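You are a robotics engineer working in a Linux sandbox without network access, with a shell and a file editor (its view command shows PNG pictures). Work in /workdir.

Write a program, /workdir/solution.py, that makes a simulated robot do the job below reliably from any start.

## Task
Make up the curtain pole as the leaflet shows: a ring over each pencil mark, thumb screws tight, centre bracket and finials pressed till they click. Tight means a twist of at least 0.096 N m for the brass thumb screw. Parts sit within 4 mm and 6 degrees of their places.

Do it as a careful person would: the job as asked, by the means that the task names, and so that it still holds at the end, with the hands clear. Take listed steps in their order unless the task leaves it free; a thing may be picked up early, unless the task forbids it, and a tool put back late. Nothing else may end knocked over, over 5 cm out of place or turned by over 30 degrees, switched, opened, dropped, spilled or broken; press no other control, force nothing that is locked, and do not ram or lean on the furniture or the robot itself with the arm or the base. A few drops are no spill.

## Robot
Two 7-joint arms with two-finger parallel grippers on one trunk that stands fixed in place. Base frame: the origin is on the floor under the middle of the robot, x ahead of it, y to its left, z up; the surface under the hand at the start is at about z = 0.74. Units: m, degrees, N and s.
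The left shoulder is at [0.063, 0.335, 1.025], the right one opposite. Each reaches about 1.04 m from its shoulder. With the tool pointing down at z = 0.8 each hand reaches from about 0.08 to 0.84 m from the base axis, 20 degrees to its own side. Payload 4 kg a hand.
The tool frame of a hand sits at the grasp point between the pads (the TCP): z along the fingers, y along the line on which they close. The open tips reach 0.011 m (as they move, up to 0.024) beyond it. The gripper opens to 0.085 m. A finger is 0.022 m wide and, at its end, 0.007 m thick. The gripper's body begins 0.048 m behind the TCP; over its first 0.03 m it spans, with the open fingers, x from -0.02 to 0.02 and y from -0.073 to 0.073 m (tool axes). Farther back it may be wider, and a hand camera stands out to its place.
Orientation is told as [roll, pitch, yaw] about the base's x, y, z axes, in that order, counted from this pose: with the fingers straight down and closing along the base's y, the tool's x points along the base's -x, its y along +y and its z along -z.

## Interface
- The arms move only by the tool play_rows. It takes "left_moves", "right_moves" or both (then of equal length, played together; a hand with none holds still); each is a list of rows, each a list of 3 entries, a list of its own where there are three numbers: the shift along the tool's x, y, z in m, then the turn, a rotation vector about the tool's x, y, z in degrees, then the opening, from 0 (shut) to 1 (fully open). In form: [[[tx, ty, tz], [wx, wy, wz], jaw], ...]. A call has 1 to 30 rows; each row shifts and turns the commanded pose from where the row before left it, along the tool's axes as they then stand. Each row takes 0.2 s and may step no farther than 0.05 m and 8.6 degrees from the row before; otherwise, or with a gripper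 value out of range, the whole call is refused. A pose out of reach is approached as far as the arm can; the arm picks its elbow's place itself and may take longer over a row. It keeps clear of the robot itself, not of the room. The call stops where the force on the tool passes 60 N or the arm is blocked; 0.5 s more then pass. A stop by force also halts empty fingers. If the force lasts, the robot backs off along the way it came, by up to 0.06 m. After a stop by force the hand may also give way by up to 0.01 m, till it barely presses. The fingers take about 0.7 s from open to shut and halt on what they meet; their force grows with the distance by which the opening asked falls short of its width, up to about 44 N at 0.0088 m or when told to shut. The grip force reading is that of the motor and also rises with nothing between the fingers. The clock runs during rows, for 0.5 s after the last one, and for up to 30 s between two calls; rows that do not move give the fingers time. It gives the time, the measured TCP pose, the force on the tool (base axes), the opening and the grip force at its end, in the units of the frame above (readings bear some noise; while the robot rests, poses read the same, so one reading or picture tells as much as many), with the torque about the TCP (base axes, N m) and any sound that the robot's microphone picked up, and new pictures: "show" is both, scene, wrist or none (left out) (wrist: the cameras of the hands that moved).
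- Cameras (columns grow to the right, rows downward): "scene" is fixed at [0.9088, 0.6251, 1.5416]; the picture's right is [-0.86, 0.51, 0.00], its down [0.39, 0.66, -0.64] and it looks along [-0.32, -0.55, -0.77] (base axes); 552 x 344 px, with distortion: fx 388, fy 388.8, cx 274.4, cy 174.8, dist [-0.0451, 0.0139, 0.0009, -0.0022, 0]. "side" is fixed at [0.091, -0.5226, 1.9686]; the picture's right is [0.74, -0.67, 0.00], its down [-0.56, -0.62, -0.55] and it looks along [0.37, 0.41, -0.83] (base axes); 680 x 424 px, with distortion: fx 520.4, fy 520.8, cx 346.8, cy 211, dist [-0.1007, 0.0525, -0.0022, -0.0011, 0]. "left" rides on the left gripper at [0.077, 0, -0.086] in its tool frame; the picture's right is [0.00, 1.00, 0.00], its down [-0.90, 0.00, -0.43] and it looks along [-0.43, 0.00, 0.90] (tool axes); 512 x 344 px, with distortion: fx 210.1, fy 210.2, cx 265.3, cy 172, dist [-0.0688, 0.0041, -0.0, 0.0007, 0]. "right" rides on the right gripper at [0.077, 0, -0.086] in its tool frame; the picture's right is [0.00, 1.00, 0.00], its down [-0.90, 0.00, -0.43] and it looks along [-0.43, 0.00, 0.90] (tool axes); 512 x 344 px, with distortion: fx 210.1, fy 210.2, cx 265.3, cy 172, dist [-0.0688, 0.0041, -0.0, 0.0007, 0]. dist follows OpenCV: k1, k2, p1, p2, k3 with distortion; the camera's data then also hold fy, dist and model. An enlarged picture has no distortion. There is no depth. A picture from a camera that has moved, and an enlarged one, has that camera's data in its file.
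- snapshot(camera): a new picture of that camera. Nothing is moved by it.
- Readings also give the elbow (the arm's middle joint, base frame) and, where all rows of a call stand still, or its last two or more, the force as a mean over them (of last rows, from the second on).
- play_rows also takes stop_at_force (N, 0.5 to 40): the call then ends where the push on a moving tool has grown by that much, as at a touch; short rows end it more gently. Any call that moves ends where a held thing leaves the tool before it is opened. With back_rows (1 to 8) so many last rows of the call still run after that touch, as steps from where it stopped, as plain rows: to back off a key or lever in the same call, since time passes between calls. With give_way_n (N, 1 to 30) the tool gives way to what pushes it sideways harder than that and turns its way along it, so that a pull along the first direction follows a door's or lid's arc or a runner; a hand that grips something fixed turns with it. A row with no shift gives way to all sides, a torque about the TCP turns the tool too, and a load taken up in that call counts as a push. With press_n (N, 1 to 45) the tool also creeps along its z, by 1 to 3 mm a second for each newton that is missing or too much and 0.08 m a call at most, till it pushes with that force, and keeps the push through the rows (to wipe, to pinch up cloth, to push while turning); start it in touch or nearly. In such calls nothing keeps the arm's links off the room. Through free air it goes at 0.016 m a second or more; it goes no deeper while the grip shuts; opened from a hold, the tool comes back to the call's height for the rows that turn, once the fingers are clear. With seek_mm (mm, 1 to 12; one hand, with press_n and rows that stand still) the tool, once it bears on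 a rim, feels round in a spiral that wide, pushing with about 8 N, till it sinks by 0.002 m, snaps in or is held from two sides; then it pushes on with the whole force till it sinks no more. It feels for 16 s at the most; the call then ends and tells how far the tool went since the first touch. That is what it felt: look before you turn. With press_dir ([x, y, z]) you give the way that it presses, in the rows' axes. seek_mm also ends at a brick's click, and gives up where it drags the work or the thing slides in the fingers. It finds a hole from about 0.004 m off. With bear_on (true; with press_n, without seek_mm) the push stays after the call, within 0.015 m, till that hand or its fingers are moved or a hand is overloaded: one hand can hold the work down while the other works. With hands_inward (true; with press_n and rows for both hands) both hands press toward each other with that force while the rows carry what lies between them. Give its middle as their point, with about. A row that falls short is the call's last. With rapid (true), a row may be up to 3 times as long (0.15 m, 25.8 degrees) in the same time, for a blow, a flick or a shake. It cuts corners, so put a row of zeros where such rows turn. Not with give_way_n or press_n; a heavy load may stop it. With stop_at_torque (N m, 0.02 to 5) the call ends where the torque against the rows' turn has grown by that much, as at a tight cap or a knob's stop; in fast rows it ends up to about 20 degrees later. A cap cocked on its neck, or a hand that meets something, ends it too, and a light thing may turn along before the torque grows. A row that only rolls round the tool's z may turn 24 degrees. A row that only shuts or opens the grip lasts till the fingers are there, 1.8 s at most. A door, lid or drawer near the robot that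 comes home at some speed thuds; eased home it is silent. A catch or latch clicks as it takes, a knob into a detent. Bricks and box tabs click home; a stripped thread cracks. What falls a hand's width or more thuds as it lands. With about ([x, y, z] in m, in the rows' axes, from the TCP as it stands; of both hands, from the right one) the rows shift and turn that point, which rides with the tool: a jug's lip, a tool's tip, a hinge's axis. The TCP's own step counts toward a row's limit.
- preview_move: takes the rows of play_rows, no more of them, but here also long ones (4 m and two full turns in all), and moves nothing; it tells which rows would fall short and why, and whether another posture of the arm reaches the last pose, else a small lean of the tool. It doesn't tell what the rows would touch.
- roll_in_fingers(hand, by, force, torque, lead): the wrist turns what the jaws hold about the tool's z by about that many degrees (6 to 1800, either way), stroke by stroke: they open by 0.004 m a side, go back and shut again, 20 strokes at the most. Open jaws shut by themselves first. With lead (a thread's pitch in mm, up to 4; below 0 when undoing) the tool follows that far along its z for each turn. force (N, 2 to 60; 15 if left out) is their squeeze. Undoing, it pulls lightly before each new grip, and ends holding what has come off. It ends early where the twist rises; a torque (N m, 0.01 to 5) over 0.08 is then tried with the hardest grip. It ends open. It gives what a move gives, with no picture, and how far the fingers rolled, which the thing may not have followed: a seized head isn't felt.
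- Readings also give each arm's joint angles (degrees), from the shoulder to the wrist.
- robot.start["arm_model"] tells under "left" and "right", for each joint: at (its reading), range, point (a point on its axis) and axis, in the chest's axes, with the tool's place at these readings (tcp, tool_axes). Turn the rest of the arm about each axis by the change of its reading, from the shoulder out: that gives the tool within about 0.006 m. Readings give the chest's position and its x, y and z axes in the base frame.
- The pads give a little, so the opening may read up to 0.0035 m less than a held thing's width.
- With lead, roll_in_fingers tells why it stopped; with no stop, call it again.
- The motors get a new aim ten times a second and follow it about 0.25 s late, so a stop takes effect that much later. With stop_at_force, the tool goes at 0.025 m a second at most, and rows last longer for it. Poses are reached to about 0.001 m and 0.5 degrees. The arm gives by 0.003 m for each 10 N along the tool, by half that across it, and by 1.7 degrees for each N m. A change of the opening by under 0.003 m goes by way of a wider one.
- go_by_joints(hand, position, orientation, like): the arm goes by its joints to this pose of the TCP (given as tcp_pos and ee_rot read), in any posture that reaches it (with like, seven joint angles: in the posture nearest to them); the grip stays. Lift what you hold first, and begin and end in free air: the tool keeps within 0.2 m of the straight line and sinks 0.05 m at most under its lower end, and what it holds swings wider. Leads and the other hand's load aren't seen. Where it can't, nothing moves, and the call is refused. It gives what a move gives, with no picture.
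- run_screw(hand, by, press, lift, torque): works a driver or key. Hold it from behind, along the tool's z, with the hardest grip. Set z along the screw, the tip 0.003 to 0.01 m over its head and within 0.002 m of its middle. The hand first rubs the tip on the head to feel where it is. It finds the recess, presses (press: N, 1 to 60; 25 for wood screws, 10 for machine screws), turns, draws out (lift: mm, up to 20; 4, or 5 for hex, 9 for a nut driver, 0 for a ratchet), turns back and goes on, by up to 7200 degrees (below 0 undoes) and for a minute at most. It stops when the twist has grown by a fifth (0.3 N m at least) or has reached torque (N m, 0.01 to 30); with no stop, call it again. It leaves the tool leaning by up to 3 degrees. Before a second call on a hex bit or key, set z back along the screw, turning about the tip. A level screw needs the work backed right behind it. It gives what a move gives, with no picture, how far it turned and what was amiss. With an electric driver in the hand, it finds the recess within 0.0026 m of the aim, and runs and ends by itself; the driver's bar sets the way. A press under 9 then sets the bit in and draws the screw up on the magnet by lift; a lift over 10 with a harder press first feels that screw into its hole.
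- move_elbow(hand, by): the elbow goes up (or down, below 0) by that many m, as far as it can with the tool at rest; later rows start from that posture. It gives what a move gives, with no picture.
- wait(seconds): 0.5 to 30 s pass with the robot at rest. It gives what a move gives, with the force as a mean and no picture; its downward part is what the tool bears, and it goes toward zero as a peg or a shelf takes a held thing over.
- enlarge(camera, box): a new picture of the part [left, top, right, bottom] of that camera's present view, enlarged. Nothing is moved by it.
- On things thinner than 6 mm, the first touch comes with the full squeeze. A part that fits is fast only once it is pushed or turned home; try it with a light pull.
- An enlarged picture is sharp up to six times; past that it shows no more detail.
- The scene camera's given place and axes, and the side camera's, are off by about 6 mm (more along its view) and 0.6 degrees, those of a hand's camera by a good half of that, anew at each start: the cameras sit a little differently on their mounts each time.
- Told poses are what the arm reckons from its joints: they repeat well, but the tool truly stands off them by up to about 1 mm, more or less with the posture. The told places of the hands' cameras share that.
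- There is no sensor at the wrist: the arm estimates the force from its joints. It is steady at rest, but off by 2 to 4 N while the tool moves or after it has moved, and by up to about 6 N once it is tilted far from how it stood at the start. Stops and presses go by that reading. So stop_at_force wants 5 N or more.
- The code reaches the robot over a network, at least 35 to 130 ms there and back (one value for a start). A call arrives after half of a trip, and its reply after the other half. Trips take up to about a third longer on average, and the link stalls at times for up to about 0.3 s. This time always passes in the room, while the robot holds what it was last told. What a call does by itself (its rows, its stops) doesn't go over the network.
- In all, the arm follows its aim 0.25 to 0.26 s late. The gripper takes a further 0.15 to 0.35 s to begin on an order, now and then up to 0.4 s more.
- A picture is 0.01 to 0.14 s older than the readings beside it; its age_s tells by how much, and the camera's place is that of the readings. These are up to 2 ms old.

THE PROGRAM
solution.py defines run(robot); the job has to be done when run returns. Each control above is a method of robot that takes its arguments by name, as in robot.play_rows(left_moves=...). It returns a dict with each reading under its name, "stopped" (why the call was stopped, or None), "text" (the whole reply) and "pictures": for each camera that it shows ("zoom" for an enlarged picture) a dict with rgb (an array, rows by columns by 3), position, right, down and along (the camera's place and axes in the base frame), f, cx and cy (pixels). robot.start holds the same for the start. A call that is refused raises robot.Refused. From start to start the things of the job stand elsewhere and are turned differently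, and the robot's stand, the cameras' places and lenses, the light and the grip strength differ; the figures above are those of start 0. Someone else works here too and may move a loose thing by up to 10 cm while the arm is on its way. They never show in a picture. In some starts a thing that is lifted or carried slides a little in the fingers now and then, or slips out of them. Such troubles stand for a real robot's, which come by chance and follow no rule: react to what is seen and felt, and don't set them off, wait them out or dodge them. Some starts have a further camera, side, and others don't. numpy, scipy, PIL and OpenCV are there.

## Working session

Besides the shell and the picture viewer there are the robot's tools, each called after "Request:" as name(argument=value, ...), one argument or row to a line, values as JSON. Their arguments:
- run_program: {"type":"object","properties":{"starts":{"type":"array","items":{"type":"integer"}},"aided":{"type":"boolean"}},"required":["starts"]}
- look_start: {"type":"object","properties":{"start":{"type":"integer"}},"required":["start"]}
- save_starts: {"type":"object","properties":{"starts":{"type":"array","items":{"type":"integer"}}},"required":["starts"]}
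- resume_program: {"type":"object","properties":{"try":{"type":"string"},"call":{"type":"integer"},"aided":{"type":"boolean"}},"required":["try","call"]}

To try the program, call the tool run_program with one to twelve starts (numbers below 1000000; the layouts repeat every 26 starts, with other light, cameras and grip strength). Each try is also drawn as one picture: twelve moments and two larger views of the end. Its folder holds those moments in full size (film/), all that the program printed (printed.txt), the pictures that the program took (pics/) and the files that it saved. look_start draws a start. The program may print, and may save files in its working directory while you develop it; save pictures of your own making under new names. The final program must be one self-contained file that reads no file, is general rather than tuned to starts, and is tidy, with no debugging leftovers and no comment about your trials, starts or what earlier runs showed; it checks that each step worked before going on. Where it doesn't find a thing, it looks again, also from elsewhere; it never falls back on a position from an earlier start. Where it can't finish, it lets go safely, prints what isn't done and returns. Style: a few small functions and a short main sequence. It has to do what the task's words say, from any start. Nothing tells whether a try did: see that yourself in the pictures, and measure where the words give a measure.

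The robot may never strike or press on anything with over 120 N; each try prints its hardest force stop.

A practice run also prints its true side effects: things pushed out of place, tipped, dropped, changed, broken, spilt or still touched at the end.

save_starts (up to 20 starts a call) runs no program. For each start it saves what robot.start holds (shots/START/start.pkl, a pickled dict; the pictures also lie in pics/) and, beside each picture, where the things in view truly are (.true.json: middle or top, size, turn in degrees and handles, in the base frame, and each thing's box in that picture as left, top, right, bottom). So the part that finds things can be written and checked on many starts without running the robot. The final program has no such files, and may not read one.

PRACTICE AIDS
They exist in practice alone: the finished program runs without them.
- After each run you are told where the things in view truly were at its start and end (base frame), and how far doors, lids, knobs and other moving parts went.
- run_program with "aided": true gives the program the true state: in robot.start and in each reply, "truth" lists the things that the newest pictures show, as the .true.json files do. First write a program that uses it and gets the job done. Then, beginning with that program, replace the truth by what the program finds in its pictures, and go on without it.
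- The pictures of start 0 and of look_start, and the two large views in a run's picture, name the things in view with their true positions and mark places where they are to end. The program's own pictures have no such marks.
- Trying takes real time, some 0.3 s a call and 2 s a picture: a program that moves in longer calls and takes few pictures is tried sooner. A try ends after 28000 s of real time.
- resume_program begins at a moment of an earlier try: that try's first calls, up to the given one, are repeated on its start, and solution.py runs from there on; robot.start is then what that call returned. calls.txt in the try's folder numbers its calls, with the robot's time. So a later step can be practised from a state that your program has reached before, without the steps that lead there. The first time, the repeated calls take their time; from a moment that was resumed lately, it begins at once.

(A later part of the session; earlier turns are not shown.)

```bash
cd /workdir/dev; ls -la; wc -l *.py; cat build.sh off.sh; cat /tmp/t9.py
```

```text
total 188
drwxr-xr-x 2 agent agent  4096 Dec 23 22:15 .
drwxr-xr-x 8 agent agent  4096 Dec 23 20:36 ..
-rw-r--r-- 1 agent agent  1829 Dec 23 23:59 a_geom.py
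-rw-r--r-- 1 agent agent  3099 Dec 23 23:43 b_kin.py
-rwxr-xr-x 1 agent agent   434 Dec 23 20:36 build.sh
-rw-r--r-- 1 agent agent  3651 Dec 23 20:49 c_shape.py
-rw-r--r-- 1 agent agent   600 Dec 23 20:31 cal_009_start0.pkl
-rw-r--r-- 1 agent agent   600 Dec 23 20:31 cal_009_start21.pkl
-rw-r--r-- 1 agent agent  9328 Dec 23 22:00 d_see.py
-rw-r--r-- 1 agent agent  6242 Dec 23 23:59 e_parts.py
-rw-r--r-- 1 agent agent 13742 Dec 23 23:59 f_arm.py
-rw-r--r-- 1 agent agent  1999 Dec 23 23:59 g_find.py
-rw-r--r-- 1 agent agent 10190 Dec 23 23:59 h_hold.py
-rw-r--r-- 1 agent agent 15380 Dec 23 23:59 i_steps.py
-rw-r--r-- 1 agent agent  1499 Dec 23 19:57 lib0.py
-rw-r--r-- 1 agent agent  1006 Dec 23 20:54 m_1.py
-rw-r--r-- 1 agent agent  1407 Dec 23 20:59 m_2.py
-rw-r--r-- 1 agent agent  1714 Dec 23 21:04 m_3.py
-rw-r--r-- 1 agent agent   303 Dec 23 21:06 m_3a.py
-rw-r--r-- 1 agent agent  1111 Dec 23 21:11 m_4.py
-rw-r--r-- 1 agent agent  1183 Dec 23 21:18 m_5.py
-rw-r--r-- 1 agent agent  1692 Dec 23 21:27 m_6.py
-rw-r--r-- 1 agent agent  2174 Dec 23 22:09 m_7.py
-rw-r--r-- 1 agent agent   785 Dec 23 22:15 m_8.py
-rw-r--r-- 1 agent agent   509 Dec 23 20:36 m_survey.py
-rw-r--r-- 1 agent agent  1028 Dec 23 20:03 mont.py
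-rwxr-xr-x 1 agent agent   199 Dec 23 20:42 off.sh
-rw-r--r-- 1 agent agent   385 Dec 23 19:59 truth.py
-rw-r--r-- 1 agent agent   705 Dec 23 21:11 v.py
-rw-r--r-- 1 agent agent  2837 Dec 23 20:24 x_util.py
-rw-r--r-- 1 agent agent  2193 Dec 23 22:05 y_draw.py
-rw-r--r-- 1 agent agent  3368 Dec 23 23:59 y_mock.py
-rw-r--r-- 1 agent agent  1387 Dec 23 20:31 y_off.py
-rw-r--r-- 1 agent agent  2313 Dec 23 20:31 y_shape.py
-rw-r--r-- 1 agent agent  8136 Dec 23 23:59 z_dev.py
    75 a_geom.py
    64 b_kin.py
    74 c_shape.py
   188 d_see.py
   126 e_parts.py
   306 f_arm.py
    51 g_find.py
   222 h_hold.py
   349 i_steps.py
    31 lib0.py
    25 m_1.py
    27 m_2.py
    33 m_3.py
     6 m_3a.py
    19 m_4.py
    20 m_5.py
    24 m_6.py
    37 m_7.py
    15 m_8.py
    13 m_survey.py
    17 mont.py
     8 truth.py
    13 v.py
    49 x_util.py
    34 y_draw.py
    50 y_mock.py
    21 y_off.py
    38 y_shape.py
   109 z_dev.py
  2044 total
#!/bin/bash
# usage: build.sh main.py [state.pkl]
cd /workdir/dev
cat [a-k]_*.py z_dev.py > /workdir/solution.py
if [ -n "$2" ]; then python3 -c "
import base64,zlib,sys,pickle
b=open('$2','rb').read(); print('STATE=%r'%base64.b64encode(zlib.compress(b)).decode()); print('resume at call',pickle.loads(b)['calls'],file=sys.stderr)" >> /workdir/solution.py; fi
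cat $1 >> /workdir/solution.py
python3 -m py_compile /workdir/solution.py
#!/bin/bash
# usage: off.sh script.py [extra files]  -- runs script after the library
cd /workdir/dev; s=$1; shift
cat [a-k]_*.py y_mock.py y_draw.py $s > /tmp/off_$$.py; python3 /tmp/off_$$.py "$@"
# offline run of the whole sequence with perfect perception
log=lambda *a:None; tr=where=scene=save_state=lambda *a,**k:None
def refit(*a,**k): return True
Arm.look=lambda *a,**k:None
def check_grip(arm): pass
_ph=[0]
def see_knob(arm,screw): return 0
def _press(self,*a,**k): self.cell.clicked=True
Arm.press=_press
_open=Arm.open_to
def _o(self,o):
    _open(self,o)
    if o==0 and self.grip: self.cell.robot.r[self.side+'_finger_gap']=self.grip.width; self.cell.reply.update(self.cell.robot.r)
Arm.open_to=_o
_gap=Arm.gap
Arm.gap=property(lambda s: s.grip.width if s.load else float(s.read('finger_gap')))
OUT=[]
_plan=plan
def plan(cell,kind,path,arms):
    t0=time.time(); w=_plan(cell,kind,path,arms); OUT.append(f"{kind.name.split()[0][:2]}{w.arm.side[0].upper()}{kind.grips.index(w.grip)}:{w.cost:.0f}"+('' if w.path is path else f'>{np.round(w.path[0][:2,3],2)}')+(f'({time.time()-t0:.0f}s)' if time.time()-t0>4 else '')); return w
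_route=Arm.route
def _r(self,p):
    l=_route(self,p)
    if l is None: OUT.append('noroute')
    return l
Arm.route=_r
def one(n):
    del OUT[:]; t0=time.time(); c=mock_cell(n); c.table=cv2.convexHull(np.vstack([apply(t.pose,t.kind.corners)[:,:2] for t in c.things]).astype(np.float32))
    steps=[(fit_centre_bracket,)]+[(f,e) for f in (fit_pole,fit_screw) for e in (1,-1)]+[(hang_ring,e,m) for e in (1,-1) for m in MARKS]+[(f,e) for f in (fit_end_bracket,fit_finial) for e in (1,-1)]
    try:
        for a in c.arms.values(): a.park()
        for f,*a in steps: f(c,*a)
    except Trouble as e: OUT.append(f'FAIL {f.__name__}{a} {e}')
    return f"{n} {time.time()-t0:.0f}s "+' '.join(OUT)
if __name__=='__main__':
    import multiprocessing as mp
    with mp.Pool() as p:
        for r in p.imap(one,[int(a) for a in sys.argv[1:]] or range(26)): print(r,flush=True)
```

```bash
cd /workdir/dev; cat a_geom.py b_kin.py c_shape.py
```

```text
import collections
import functools
import itertools

import cv2
import numpy as np
from scipy import ndimage
from scipy.spatial.transform import Rotation

# ---------------------------------------------------------------- poses (4 x 4 matrices, metres and degrees)

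X, Y, Z = np.eye(3)
TOOL_DOWN = np.diag([-1.0, 1.0, -1.0])
inv = np.linalg.inv


def unit(v):
    return v / np.maximum(np.linalg.norm(v, axis=-1, keepdims=True), 1e-12)


def pose(p=(0, 0, 0), R=np.eye(3)):
    T = np.eye(4)
    T[:3, :3], T[:3, 3] = R, p
    return T


def shift(x=0.0, y=0.0, z=0.0):
    return pose((x, y, z))


def turn(axis, degrees):
    return pose(R=Rotation.from_rotvec(np.asarray(axis) * degrees, degrees=True).as_matrix())


def twist(v):
    """Pose from a shift (m) and a rotation vector (rad)."""
    return pose(v[:3], Rotation.from_rotvec(v[3:]).as_matrix())


def apply(T, points):
    return np.asarray(points) @ T[:3, :3].T + T[:3, 3]


def standing(x, y, z, yaw=0.0):
    return shift(x, y, z) @ turn(Z, yaw)


def yaw_of(T):
    return np.degrees(np.arctan2(T[1, 0], T[0, 0]))


def rotvec(R):
    return Rotation.from_matrix(R[:3, :3]).as_rotvec(degrees=True)


def apart(A, B):
    """Distance and angle between two poses."""
    return np.linalg.norm(A[:3, 3] - B[:3, 3]), np.linalg.norm(rotvec(inv(A) @ B))


def angle(u, v):
    return np.degrees(np.arccos(np.clip(unit(u) @ unit(v), -1, 1)))


def between(A, B, s):
    """The pose a share s of the straight way from A to B."""
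    R = A[:3, :3] @ Rotation.from_rotvec(s * rotvec(inv(A) @ B), degrees=True).as_matrix()
    return pose(A[:3, 3] + s * (B[:3, 3] - A[:3, 3]), R)


def leaning(heading, lean):
    """Tool orientation: camera uppermost, fingers leaning from straight down toward a heading."""
    return turn(Z, heading) @ turn(Y, -lean) @ turn(X, 180)


# ---------------------------------------------------------------- arm kinematics

UPPER_ARM, FOREARM, WRIST_TO_TCP = 0.4207, 0.3143, 0.3095
JOINT_LOW = np.array([-175, -126, -175, 2, -175, -117, -175.0])
JOINT_HIGH = np.array([175, 126, 175, 145, 175, 117, 175.0])
JOINT_SIGNS = {"left": np.array([-1, 1, 1, 1, 1, 1, 1]), "right": np.array([1, 1, -1, 1, -1, 1, -1])}
SHOULDERS = {"left": np.array([0.06, 0.33, 1.025]), "right": np.array([0.06, -0.33, 1.025])}
OUTWARD = {"left": 1, "right": -1}
SWIVELS = np.arange(-40.0, 81.0, 10.0)


def _spin(axis, a):
    R = np.zeros(a.shape + (3, 3))
    i, j = (axis + 1) % 3, (axis + 2) % 3
    R[..., axis, axis] = 1
    R[..., i, i] = R[..., j, j] = np.cos(a)
    R[..., j, i], R[..., i, j] = np.sin(a), -np.sin(a)
    return R


def forward(side, joints):
    """Elbows, wrists and tool poses for an array of joint angles."""
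    a = np.radians(joints) * JOINT_SIGNS[side]
    R = _spin(2, a[..., 0]) @ _spin(1, a[..., 1])
    elbow = SHOULDERS[side] + UPPER_ARM * R[..., 2]
    R = R @ _spin(2, a[..., 2]) @ _spin(1, a[..., 3])
    wrist = elbow + FOREARM * R[..., 2]
    R = R @ _spin(2, a[..., 4]) @ _spin(1, a[..., 5]) @ _spin(2, a[..., 6] + np.pi)
    T = np.zeros(R.shape[:-2] + (4, 4))
    T[..., :3, :3], T[..., :3, 3], T[..., 3, 3] = R, wrist + WRIST_TO_TCP * R[..., 2], 1
    return elbow, wrist, T


def postures(side, T):
    """Joint angles that reach T, for each swivel of the elbow and either bend of the wrist, and their strain."""
    wrist = T[:3, 3] - WRIST_TO_TCP * T[:3, 2] - SHOULDERS[side]
    d = np.linalg.norm(wrist)
    line = wrist / d
    along = min((UPPER_ARM ** 2 - FOREARM ** 2 + d * d) / (2 * d), UPPER_ARM - 1e-6)
    up = unit(Z - line * line[2])
    out = OUTWARD[side] * np.cross(up, line)
    s = np.radians(SWIVELS)[:, None]
    elbow = along * line + np.sqrt(UPPER_ARM ** 2 - along ** 2) * (np.cos(s) * up + np.sin(s) * out)
    a1, a2 = np.arctan2(elbow[:, 1], elbow[:, 0]), np.arccos(elbow[:, 2] / UPPER_ARM)
    R = _spin(2, a1) @ _spin(1, a2)
    fore = np.einsum("nji,nj->ni", R, unit(wrist - elbow))
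    a3, a4 = np.arctan2(fore[:, 1], fore[:, 0]), np.arccos(np.clip(fore[:, 2], -1, 1))
    M = np.swapaxes(R @ _spin(2, a3) @ _spin(1, a4), 1, 2) @ T[:3, :3] @ np.diag([-1.0, -1, 1])
    a5, a6 = np.arctan2(M[:, 1, 2], M[:, 0, 2]), np.arccos(np.clip(M[:, 2, 2], -1, 1))
    a7 = np.arctan2(M[:, 2, 1], -M[:, 2, 0])
    a = np.vstack([np.c_[a1, a2, a3, a4, a5, a6, a7], np.c_[a1, a2, a3, a4, a5 + np.pi, -a6, a7 + np.pi]])
    joints = (np.degrees(a) * JOINT_SIGNS[side] + 180) % 360 - 180
    margin = np.minimum(joints - JOINT_LOW, JOINT_HIGH - joints)
    strain = (np.clip(1 - margin / [40, 25, 40, 35, 50, 25, 60], 0, None) ** 2).sum(1) * 3
    strain += (np.tile(SWIVELS - 15, 2) / 60) ** 2 + (np.clip(np.abs(joints[:, 2]) - 50, 0, None) / 60) ** 2
    strain += 4 * np.clip(1 - joints[:, 5] / 25, 0, 1.2) ** 2
    strain[(margin < [5, 5, 5, 8, 8, 5, 12]).any(1) | (d > UPPER_ARM + FOREARM - 0.004)] = np.inf
    return joints, strain


def strain_at(side, T):
    return postures(side, T)[1].min()


# ---------------------------------------------------------------- shapes
# A solid is a cloud of points that stands for its convex hull.

def box(centre, size, round_off=0.0):
    """Box, given in mm."""
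    corners = np.array(list(itertools.product((-0.5, 0.5), repeat=3))) * (np.array(size) - 2 * round_off)
    if round_off:
        corners = (corners[:, None] + ball((0, 0, 0), round_off, 150) * 1000).reshape(-1, 3)
    return (corners + centre) / 1000


def ball(centre, radius, count=1500):
    k = np.arange(count) + 0.5
    z, a = 1 - 2 * k / count, k * np.pi * (3 - np.sqrt(5))
    return (np.c_[np.sqrt(1 - z * z) * np.cos(a), np.sqrt(1 - z * z) * np.sin(a), z] * radius + centre) / 1000


def lathe(centre, axis, *profile):
    """Solid of revolution about a coordinate axis, from (place along the axis, radius) pairs in mm."""
    a = np.linspace(0, 2 * np.pi, 64, endpoint=False)[:, None]
    rim = np.cos(a) * np.roll(axis, 1) + np.sin(a) * np.roll(axis, 2)
    return (np.vstack([at * axis + radius * rim for at, radius in profile]) + centre) / 1000


def bar(start, end, radius, width):
    """A flat link of the gripper: round-ended in the y-z plane, of this width along x (metres)."""
    a = np.linspace(0, 2 * np.pi, 8, endpoint=False)
    rim = np.c_[np.cos(a), np.sin(a)] * radius
    flat = np.vstack([start + rim, end + rim])
    return np.vstack([np.c_[np.full(len(flat), x), flat] for x in (-width / 2, width / 2)])


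def tip_reach(gap):
    """How far the finger tips reach beyond the TCP at this opening."""
    return np.sqrt(0.0575 ** 2 - (gap / 2 - 0.0055) ** 2) - 0.033


def finger_links(gap):
    """(start, end, radius, width) of the links of the finger on the +y side."""
    y, tip = gap / 2, tip_reach(gap)
    knuckle = np.array([y + 0.0257, tip - 0.051])
    swing = 0.8 * (1 - gap / 0.085)
    crank = np.array([0.0306 + 0.0317 * np.cos(swing - 0.12), -0.0835 + 0.0317 * np.sin(swing - 0.12)])
    return [(np.array([y + 0.0037, tip - 0.0035]), np.array([y + 0.0037, tip - 0.034]), 0.0037, 0.022),
            (np.array([y + 0.009, tip - 0.013]), np.array([y + 0.009, tip - 0.043]), 0.005, 0.018),
            (np.array([y + 0.008, tip - 0.044]), knuckle, 0.007, 0.028),
            (np.array([y + 0.008, tip - 0.045]), np.array([0.0132, -0.0775]), 0.007, 0.039),
            (knuckle, crank, 0.007, 0.028),
            (crank, np.array([0.0306, -0.0835]), 0.008, 0.028)]


def hand_solids(gap):
    links = [bar(*link) for link in finger_links(gap)]
    pad = box((0, 500 * gap + 3.5, 1000 * tip_reach(gap) - 18.75), (22, 7, 37.5))
    fingers = [pad] + links[1:]
    return fingers + [s * (1, -1, 1) for s in fingers] + [box((0, 0, -100), (62, 80, 72))]


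@functools.lru_cache(None)
def hand_balls(gap):
    """The gripper, its camera and the wrist as balls (x, y, z, radius) in the tool frame."""
    balls = [(x, gap / 2 + 0.0035, tip_reach(gap), 0.0) for x in (-0.011, 0.011)]
    for start, end, radius, width in finger_links(gap):
        along = np.linspace(start, end, int(np.linalg.norm(end - start) / (1.6 * radius)) + 2)
        across = np.linspace(radius - width / 2, width / 2 - radius, max(2, int(width / (1.7 * radius))))
        balls += [(x, y, z, radius) for x in across for y, z in along]
    balls += [(x, -y, z, r) for x, y, z, r in balls]
    balls += [(x, y, -0.082, 0.02) for x in (-0.012, 0.012) for y in (-0.02, 0.02)]
    balls += [(0, 0, z, 0.046) for z in np.arange(-0.115, -0.32, -0.03)]
    balls += [(0.083, y, -0.098, 0.024) for y in (-0.008, 0.008)] + [(0.05, 0, -0.115, 0.02)]
    balls += [(0.056, y, -0.17, 0.026) for y in (-0.025, 0.025)]
    return np.array(balls)
```

```bash
cd /workdir/dev; cat d_see.py e_parts.py
```

```text
# ---------------------------------------------------------------- fitting outlines to pictures

DARK, WARM = np.array([2.2, 0, -1.6]), np.array([-1.0, 0, 1.0])   # how log colour changes on leaving a part


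class Picture:
    """An undistorted picture of a hand camera, with the hand's own outline as a blind region."""

    def __init__(self, data, arm):
        self.rgb = data["rgb"].astype(np.float32)
        self.f, self.centre = data["f"], np.array([data["cx"], data["cy"]])
        self.size = np.array(self.rgb.shape[1::-1])
        axes = Rotation.from_matrix(np.column_stack([data["right"], data["down"], data["along"]])).as_matrix()
        self.tool = pose(data["position"], axes) @ inv(CAMERA_AS_TOLD)
        self.arm = arm
        self.blind = np.zeros(self.rgb.shape[:2], np.uint8)
        self.paint(hand_solids(arm.gap), self.tool, 0.001, self.blind)

    @property
    def view(self):
        """Takes base coordinates to the camera's."""
        return inv(self.tool @ self.arm.camera)

    def pixels(self, seen):
        return self.centre + self.f * seen[..., :2] / np.maximum(seen[..., 2:], 0.005)

    def paint(self, solids, T, margin=0.0, onto=None):
        mask = np.zeros_like(self.blind) if onto is None else onto
        for solid in solids:
            seen = apply(self.view @ T, solid)
            if seen[:, 2].max() > 0.01:
                hull = cv2.convexHull(np.clip(self.pixels(seen), -20000, 20000).astype(np.float32))
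                hull = np.round(hull * 8).astype(np.int32)
                cv2.fillConvexPoly(mask, hull, 1, shift=3)
                grow = int(2 * margin * self.f / max(seen[:, 2].mean(), 0.05))
                if grow:
                    cv2.polylines(mask, [hull], True, 1, grow, shift=3)
        return mask

    def hidden(self, points, screens):
        """Which points (base frame) lie behind one of these boxes."""
        frames, halves = screens
        eye = inv(self.view)[:3, 3]
        rays = (points - eye - 0.001 * unit(points - eye)) @ np.swapaxes(frames[:, :3, :3], 1, 2) + 1e-12
        start = (frames[:, :3, :3] @ eye + frames[:, :3, 3])[:, None]
        enter, leave = np.sort([(s * halves[:, None] - start) / rays for s in (-1, 1)], axis=0)
        return (np.maximum(enter.max(2), 0) < np.minimum(leave.min(2), 1)).any(0)

    def inside(self, uv, border=2):
        return ((uv > border) & (uv < self.size - 1 - border)).all(-1)

    def under(self, mask, uv):
        u, v = np.moveaxis(np.clip(np.round(uv), 0, self.size - 1).astype(int), -1, 0)
        return mask[v, u] > 0

    def colours(self, uv, image=None):
        uv = uv.astype(np.float32)
        return cv2.remap(self.rgb if image is None else image, uv[..., 0], uv[..., 1], cv2.INTER_LINEAR,
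                         borderMode=cv2.BORDER_REPLICATE)


def hull_outline(picture, solid, M, spacing):
    """Points of a solid on its outline in the picture, and the outward normals there; M takes it to the camera."""
    uv = picture.pixels(apply(M, solid))
    ring = cv2.convexHull(uv.astype(np.float32), returnPoints=False)[:, 0]
    ring = np.append(ring, ring[0])
    steps = np.diff(uv[ring], axis=0)
    run = np.r_[0, np.cumsum(np.linalg.norm(steps, axis=1))]
    at = np.arange(spacing / 2, run[-1], max(spacing, run[-1] / 1500))
    edge = np.searchsorted(run, at) - 1
    share = ((at - run[edge]) / np.diff(run)[edge])[:, None]
    return (1 - share) * solid[ring[edge]] + share * solid[ring[edge + 1]], unit(steps[edge, ::-1] * (1, -1))


def outline(picture, layers, T, spacing=4.0):
    """The visible outline of a model at T: model points, their normals in the picture, and colour cues."""
    M = picture.view @ T
    found = [(np.zeros((0, 3)), np.zeros((0, 2)), np.zeros((0, 3)))]
    for cue, solids, hiders in layers:
        mask = picture.paint(solids + hiders, T) | picture.blind
        for solid in solids:
            if apply(M, solid)[:, 2].min() < 0.02 or cue is None:
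                continue
            points, normals = hull_outline(picture, solid, M, spacing)
            uv = picture.pixels(apply(M, points))
            keep = picture.inside(uv, 4) & ~picture.under(mask, uv + 2.5 * normals)
            keep &= ~picture.under(picture.blind, uv - 2 * normals)
            found.append((points[keep], normals[keep], np.tile(cue, (keep.sum(), 1))))
    return [np.vstack(column) for column in zip(*found)]


def find_edges(picture, uv, normals, cues, reach):
    """Offset along each normal of the best edge within reach (pixels), and whether it is a clear one."""
    steps = np.arange(-np.ceil(reach) - 4, np.ceil(reach) + 4.1, 0.5)
    line = uv[:, None] + steps[None, :, None] * normals[:, None]
    sideways = normals[:, None, ::-1] * (1, -1)
    profile = sum(picture.colours(line + k * sideways) for k in (-1.2, 0, 1.2)) / 3
    level = np.einsum("nsc,nc->ns", np.log(profile + 10), cues)
    rise = ndimage.gaussian_filter1d(level, 1.0, axis=1)
    rise = rise[:, 11:-5] - rise[:, 5:-11]
    best = 8 + (np.minimum(rise, 0.5 + 0.2 * rise) * np.exp(-0.5 * (steps[8:-8] / reach) ** 2)).argmax(1)
    rows = np.arange(len(uv))[:, None]
    window = profile[rows, best[:, None] + np.arange(-6, 7)]
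    within, beyond = window[:, :3].mean(1), window[:, -3:].mean(1)
    change = beyond - within
    share = np.einsum("nsc,nc->ns", window[:, 2:-2] - within[:, None], change)
    share = np.clip(share / (np.sum(change ** 2, axis=1, keepdims=True) + 1e-6), 0, 1)
    offset = steps[best] + 2.25 - 0.5 * share.sum(1)
    return offset, rise[rows[:, 0], best - 8] > 0.12


def match(picture, layers, T, reach, screens):
    """Pairs of model points and the edge points seen for them within reach (metres), and how many were sought."""
    points, normals, cues = outline(picture, layers, T)
    shown = ~picture.hidden(apply(T, points), screens)
    points, normals, cues = points[shown], normals[shown], cues[shown]
    if not len(points):
        return points, normals, np.zeros((0, 2)), 0
    seen = apply(picture.view @ T, points)
    uv = picture.pixels(seen)
    offset, clear = find_edges(picture, uv, normals, cues, max(2.0, reach * picture.f / np.median(seen[:, 2])))
    return points[clear], normals[clear], (uv + offset[:, None] * normals)[clear], len(points)


def misfits(picture, M, points, normals, edges):
    """Distances of the edges from the outline, in metres at the thing."""
    seen = apply(M, points)
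    return np.sum((picture.pixels(seen) - edges) * normals, axis=1) * seen[:, 2] / picture.f


def solve(residuals, x, spread, noise):
    """Robust Gauss-Newton steps on x, which is held to zero as firmly as its spread says."""
    for _ in range(4):
        r = residuals(x)
        J = np.column_stack([(residuals(x + 1e-5 * e) - r) / 1e-5 for e in np.eye(len(x))])
        w = 0.1 / (noise * (1 + (r / noise) ** 2)) ** 2
        x = x - np.linalg.solve(J.T * w @ J + np.diag(spread ** -2.0), J.T * w @ r + x / spread ** 2)
    return x


def narrowing(reach):
    return [r for r in (0.02, 0.012, 0.007, 0.004, 0.002) if r <= reach] + [0.001, 0.001]


def in_si(spread):
    return np.maximum(np.r_[np.array(spread[:3]) / 1000, np.radians(spread[3:])], 1e-7)


def fit(pictures, thing, spread, reach, frame=None):
    """Move a thing's model until its outline lies on the edges. The spread (3 x mm, 3 x degrees) says how free it is
    in the given frame. Gives the pose, the share of the outline that agrees, and the outline's number of points."""
    frame = thing.pose if frame is None else frame
    local = inv(frame) @ thing.pose
    screens = boxes_of([t for t in pictures[0].arm.cell.things if t is not thing])
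    views = [p.view @ frame for p in pictures]
    grain = min(np.linalg.norm(apply(V @ local, thing.kind.middle)) / p.f for p, V in zip(pictures, views))
    x = np.zeros(6)

    def residuals(x):
        T = twist(x) @ local
        return np.concatenate([misfits(p, V @ T, *m[:3]) for p, V, m in zip(pictures, views, pairs)])

    for reach in narrowing(reach):
        pairs = [match(p, thing.kind.layers, frame @ twist(x) @ local, reach, screens) for p in pictures]
        x = solve(residuals, x, in_si(spread), max(0.4 * reach, 0.7 * grain))
    sought = sum(m[3] for m in pairs)
    return frame @ twist(x) @ local, np.sum(np.abs(residuals(x)) < max(0.0006, 1.2 * grain)) / max(sought, 1), sought


def calibrate(cell, pictures):
    """Fit the batten and the mounts of both hand cameras together."""
    batten, arms = cell.batten, list(cell.arms.values())
    start, screens = batten.pose, boxes_of([t for t in cell.things if t is not batten])
    spread = np.r_[in_si((10, 10, 0.5, 0.05, 0.05, 3)), np.tile(in_si((3, 3, 4, 0.4, 0.4, 0.4)), 2)]
    x = np.zeros(18)

    def residuals(x):
        batten.pose = start @ twist(x[:6])
        for arm, change in zip(arms, x[6:].reshape(2, 6)):
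            arm.camera = CAMERA_AS_TOLD @ twist(change)
        return np.concatenate([misfits(p, p.view @ batten.pose, *m[:3]) for p, m in zip(pictures, pairs)] + [[]])

    pairs = []
    for reach in [0.012] + narrowing(0.012):
        residuals(x)
        pairs = [match(p, BATTEN.layers, batten.pose, reach, screens) for p in pictures]
        x = solve(residuals, x, spread, max(0.4 * reach, 0.0005))
    return np.sum(np.abs(residuals(x)) < 0.001) / max(sum(m[3] for m in pairs), 1)
# ---------------------------------------------------------------- the parts
# Frames: brackets, rings and poles have y along the pole; screws and finials stand on their origin, z up;
# the batten has its origin on the table under its middle and x away from the robot. Sizes are in mm.

TABLE = 0.74
PLATE_TOP, POLE_AXIS, BLOCK_TOP = 0.024, 0.090, 0.106
MARKS = (0.064, 0.108, 0.152)
RING_RADIUS, RING_WIRE, POLE_RADIUS = 0.0187, 0.0024, 0.008


class Kind:
    """What a sort of thing looks like (layers of cue, solids, solids that only hide) and the room it takes."""

    def __init__(self, name, layers, room):
        self.name, self.layers = name, layers
        self.room = np.array(room, float) / 1000
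        self.solids = [solid for _, solids, _ in layers for solid in solids]
        self.balls = np.vstack([self._fill(*b) for b in self.room])
        self.corners = np.vstack([box(*b) for b in room])
        self.middle = (self.corners.min(0) + self.corners.max(0)) / 2

    @staticmethod
    def _fill(centre, size):
        radius = min(size.min() / 2, 0.008)
        spans = [np.linspace(radius - s / 2, s / 2 - radius, int(np.ceil(s / radius / 2))) for s in size]
        return [np.r_[centre + p, radius] for p in itertools.product(*spans)]


def hoop(pieces=20):
    a = np.linspace(0, 2 * np.pi, pieces + 1)
    beads = [ball(1000 * RING_RADIUS * np.array([np.sin(t), 0, np.cos(t)]), 1000 * RING_WIRE, 60) for t in a]
    return [np.vstack(pair) for pair in zip(beads, beads[1:])]


ENDS = (1, -1)
PLATES = [box((0, 0, 23), (48, 52, 2))] + [box((0, 212 * e, 23), (52, 76, 2)) for e in ENDS]
SHOES = [box((0, 193 * e, 28), (45, 42, 8)) for e in ENDS]
LINES = [box((0, 1000 * y * e, 22), (68, 2, 0.2)) for y in MARKS for e in ENDS]
BATTEN = Kind("batten", [(DARK, PLATES + LINES, SHOES), (WARM, [box((0, 0, 11), (75, 500, 22), 1.5)], PLATES + SHOES)],
              [((0, 0, 12), (75, 500, 24)), ((0, 0, 30), (10, 20, 12)),
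               ((0, 193, 28), (45, 42, 8)), ((0, -193, 28), (45, 42, 8))])
CENTRE = Kind("centre bracket",
              [(DARK, [box((0, 0, 67.7), (25, 72, 28.6), 3.2), box((0, 0, 35), (14, 14, 60), 0.7),
                       box((0, 0, 9), (25.4, 36, 18), 1)], []),
               (DARK, [lathe((0, 20 * e, 82), Z, (0, 3.1)) for e in ENDS], [])],
              [((0, 0, 67.7), (25, 72, 28.6)), ((0, 0, 35), (14, 14, 40)), ((0, 0, 9), (26, 36, 18))])
END = Kind("end bracket",
           [(DARK, [lathe((0, 0, 66), Y, (-6.9, 13.1), (-6.3, 13.7), (6.3, 13.7), (6.9, 13.1)),
                    box((0, 0, 30), (13.7, 13.7, 56), 0.5),
                    np.vstack([box((0, 0, 2), (30, 24, 4)), box((0, 0, 2), (24, 30, 4))])], [])],
           [((0, 0, 66), (27, 14, 27)), ((0, 0, 30), (14, 14, 52)), ((0, 0, 2), (30, 30, 4))])
POLE = Kind("half pole",
            [(DARK, [lathe((0, 0, 0), Y, (0, 6.8), (1.2, 7.9), (200.5, 7.9), (201.5, 7))],
              [lathe((0, 0, 0), Y, (190, 4.7), (216, 4.7))])],
            [((0, 101, 0), (15, 202, 7)), ((0, 101, 0), (7, 202, 15)), ((0, 209, 0), (8, 14, 8))])
SCREW = Kind("thumb screw",
             [(WARM, [lathe((0, 0, 0), Z, (10, 9.9), (21.5, 9.9), (22, 9.4)), lathe((0, 0, 0), Z, (0, 2.9), (11, 2.9))], [])],
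             [((0, 0, 16), (19, 19, 12)), ((0, 0, 5), (6, 6, 10))])
FINIAL = Kind("finial",
              [(WARM, [ball((0, 0, 33.5), 16.1), lathe((0, 0, 0), Z, (0, 11), (1, 12), (11.5, 12), (15.5, 8))], [])],
              [((0, 0, 33.5), (30, 30, 32)), ((0, 0, 9), (23, 23, 18))])
RING = Kind("ring", [(WARM, hoop(), [])],
            [((0, 0, 19), (28, 5, 5)), ((0, 0, -22), (28, 5, 11)), ((18, 0, 0), (7, 5, 36)), ((-18, 0, 0), (7, 5, 36))])
RACK = Kind("ring rack", [(WARM, [box((0, 0, 3), (60.5, 211, 6)), box((0, 0, 19), (32, 210, 26))], [])],
            [((0, 0, 3), (60, 210, 6)), ((0, 0, 19), (32, 210, 26))])
CRADLE = Kind("pole cradle", [(WARM, [box((0, 0, 3), (88, 132, 6))] + [box((0, 58 * e, 12), (88, 16, 24)) for e in ENDS], [])],
              [((0, 0, 3), (88, 132, 6))] + [((0, 58 * e, 12), (88, 16, 24)) for e in ENDS])
BLOCK = Kind("screw block", [(WARM, [box((0, 0, 9), (40, 100, 18))], [])], [((0, 0, 9), (40, 100, 18))])


def resting(kind, *orientations):
    """Poses of a kind's middle, over a point of the table, when it rests in these orientations."""
    points = np.vstack(kind.solids) - kind.middle
    return [shift(z=-apply(R, points)[:, 2].min()) @ R for R in orientations]


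UPRIGHT = np.eye(4)
for _kind in (BATTEN, RACK, CRADLE, BLOCK):
    _kind.rests = resting(_kind, UPRIGHT)
CENTRE.rests = resting(CENTRE, UPRIGHT, turn(Y, 90), turn(X, 180))
END.rests = resting(END, UPRIGHT, turn(Y, 91), turn(X, 96.1))
SCREW.rests = resting(SCREW, UPRIGHT, turn(Y, 90), turn(X, 180))
FINIAL.rests = resting(FINIAL, UPRIGHT, turn(Y, 83))
POLE.rests = resting(POLE, UPRIGHT)
RING.rests = resting(RING, turn(X, 90))
IN_CRADLE, IN_RACK, RACK_PITCH = 0.024, 0.041, 0.034


def yaws(kind, rest, step):
    """The different ways in which a kind, resting so, can be turned on the table."""
    upright = abs(rest[2, 2]) > 0.99
    if upright and kind in (SCREW, FINIAL):
        return [0]
    return np.arange(0, 180 if upright and kind is not POLE else 360, step)


def slots_of(rack):
    return [rack.pose @ shift(0, RACK_PITCH * (k - 2.5), IN_RACK) for k in range(6)]


class Thing:
    """A thing on the table, in a hand, or seated on the batten; `local` is its pose in that carrier's frame."""

    def __init__(self, kind, T):
        self.kind, self.carrier, self.local = kind, None, T

    @property
    def pose(self):
        return self.local if self.carrier is None else self.carrier.pose @ self.local

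    @pose.setter
    def pose(self, T):
        self.local = T if self.carrier is None else inv(self.carrier.pose) @ T

    def ride(self, carrier):
        T = self.pose
        self.carrier = carrier
        self.pose = T


def boxes_of(things, more=()):
    """The room these things take: for each box, the pose that takes base coordinates to its own, and its half size."""
    boxes = [(t.pose @ pose(centre), size) for t in things for centre, size in t.kind.room] + list(more)
    return np.reshape([inv(T) for T, _ in boxes], (-1, 4, 4)), np.reshape([size for _, size in boxes], (-1, 3)) / 2
```

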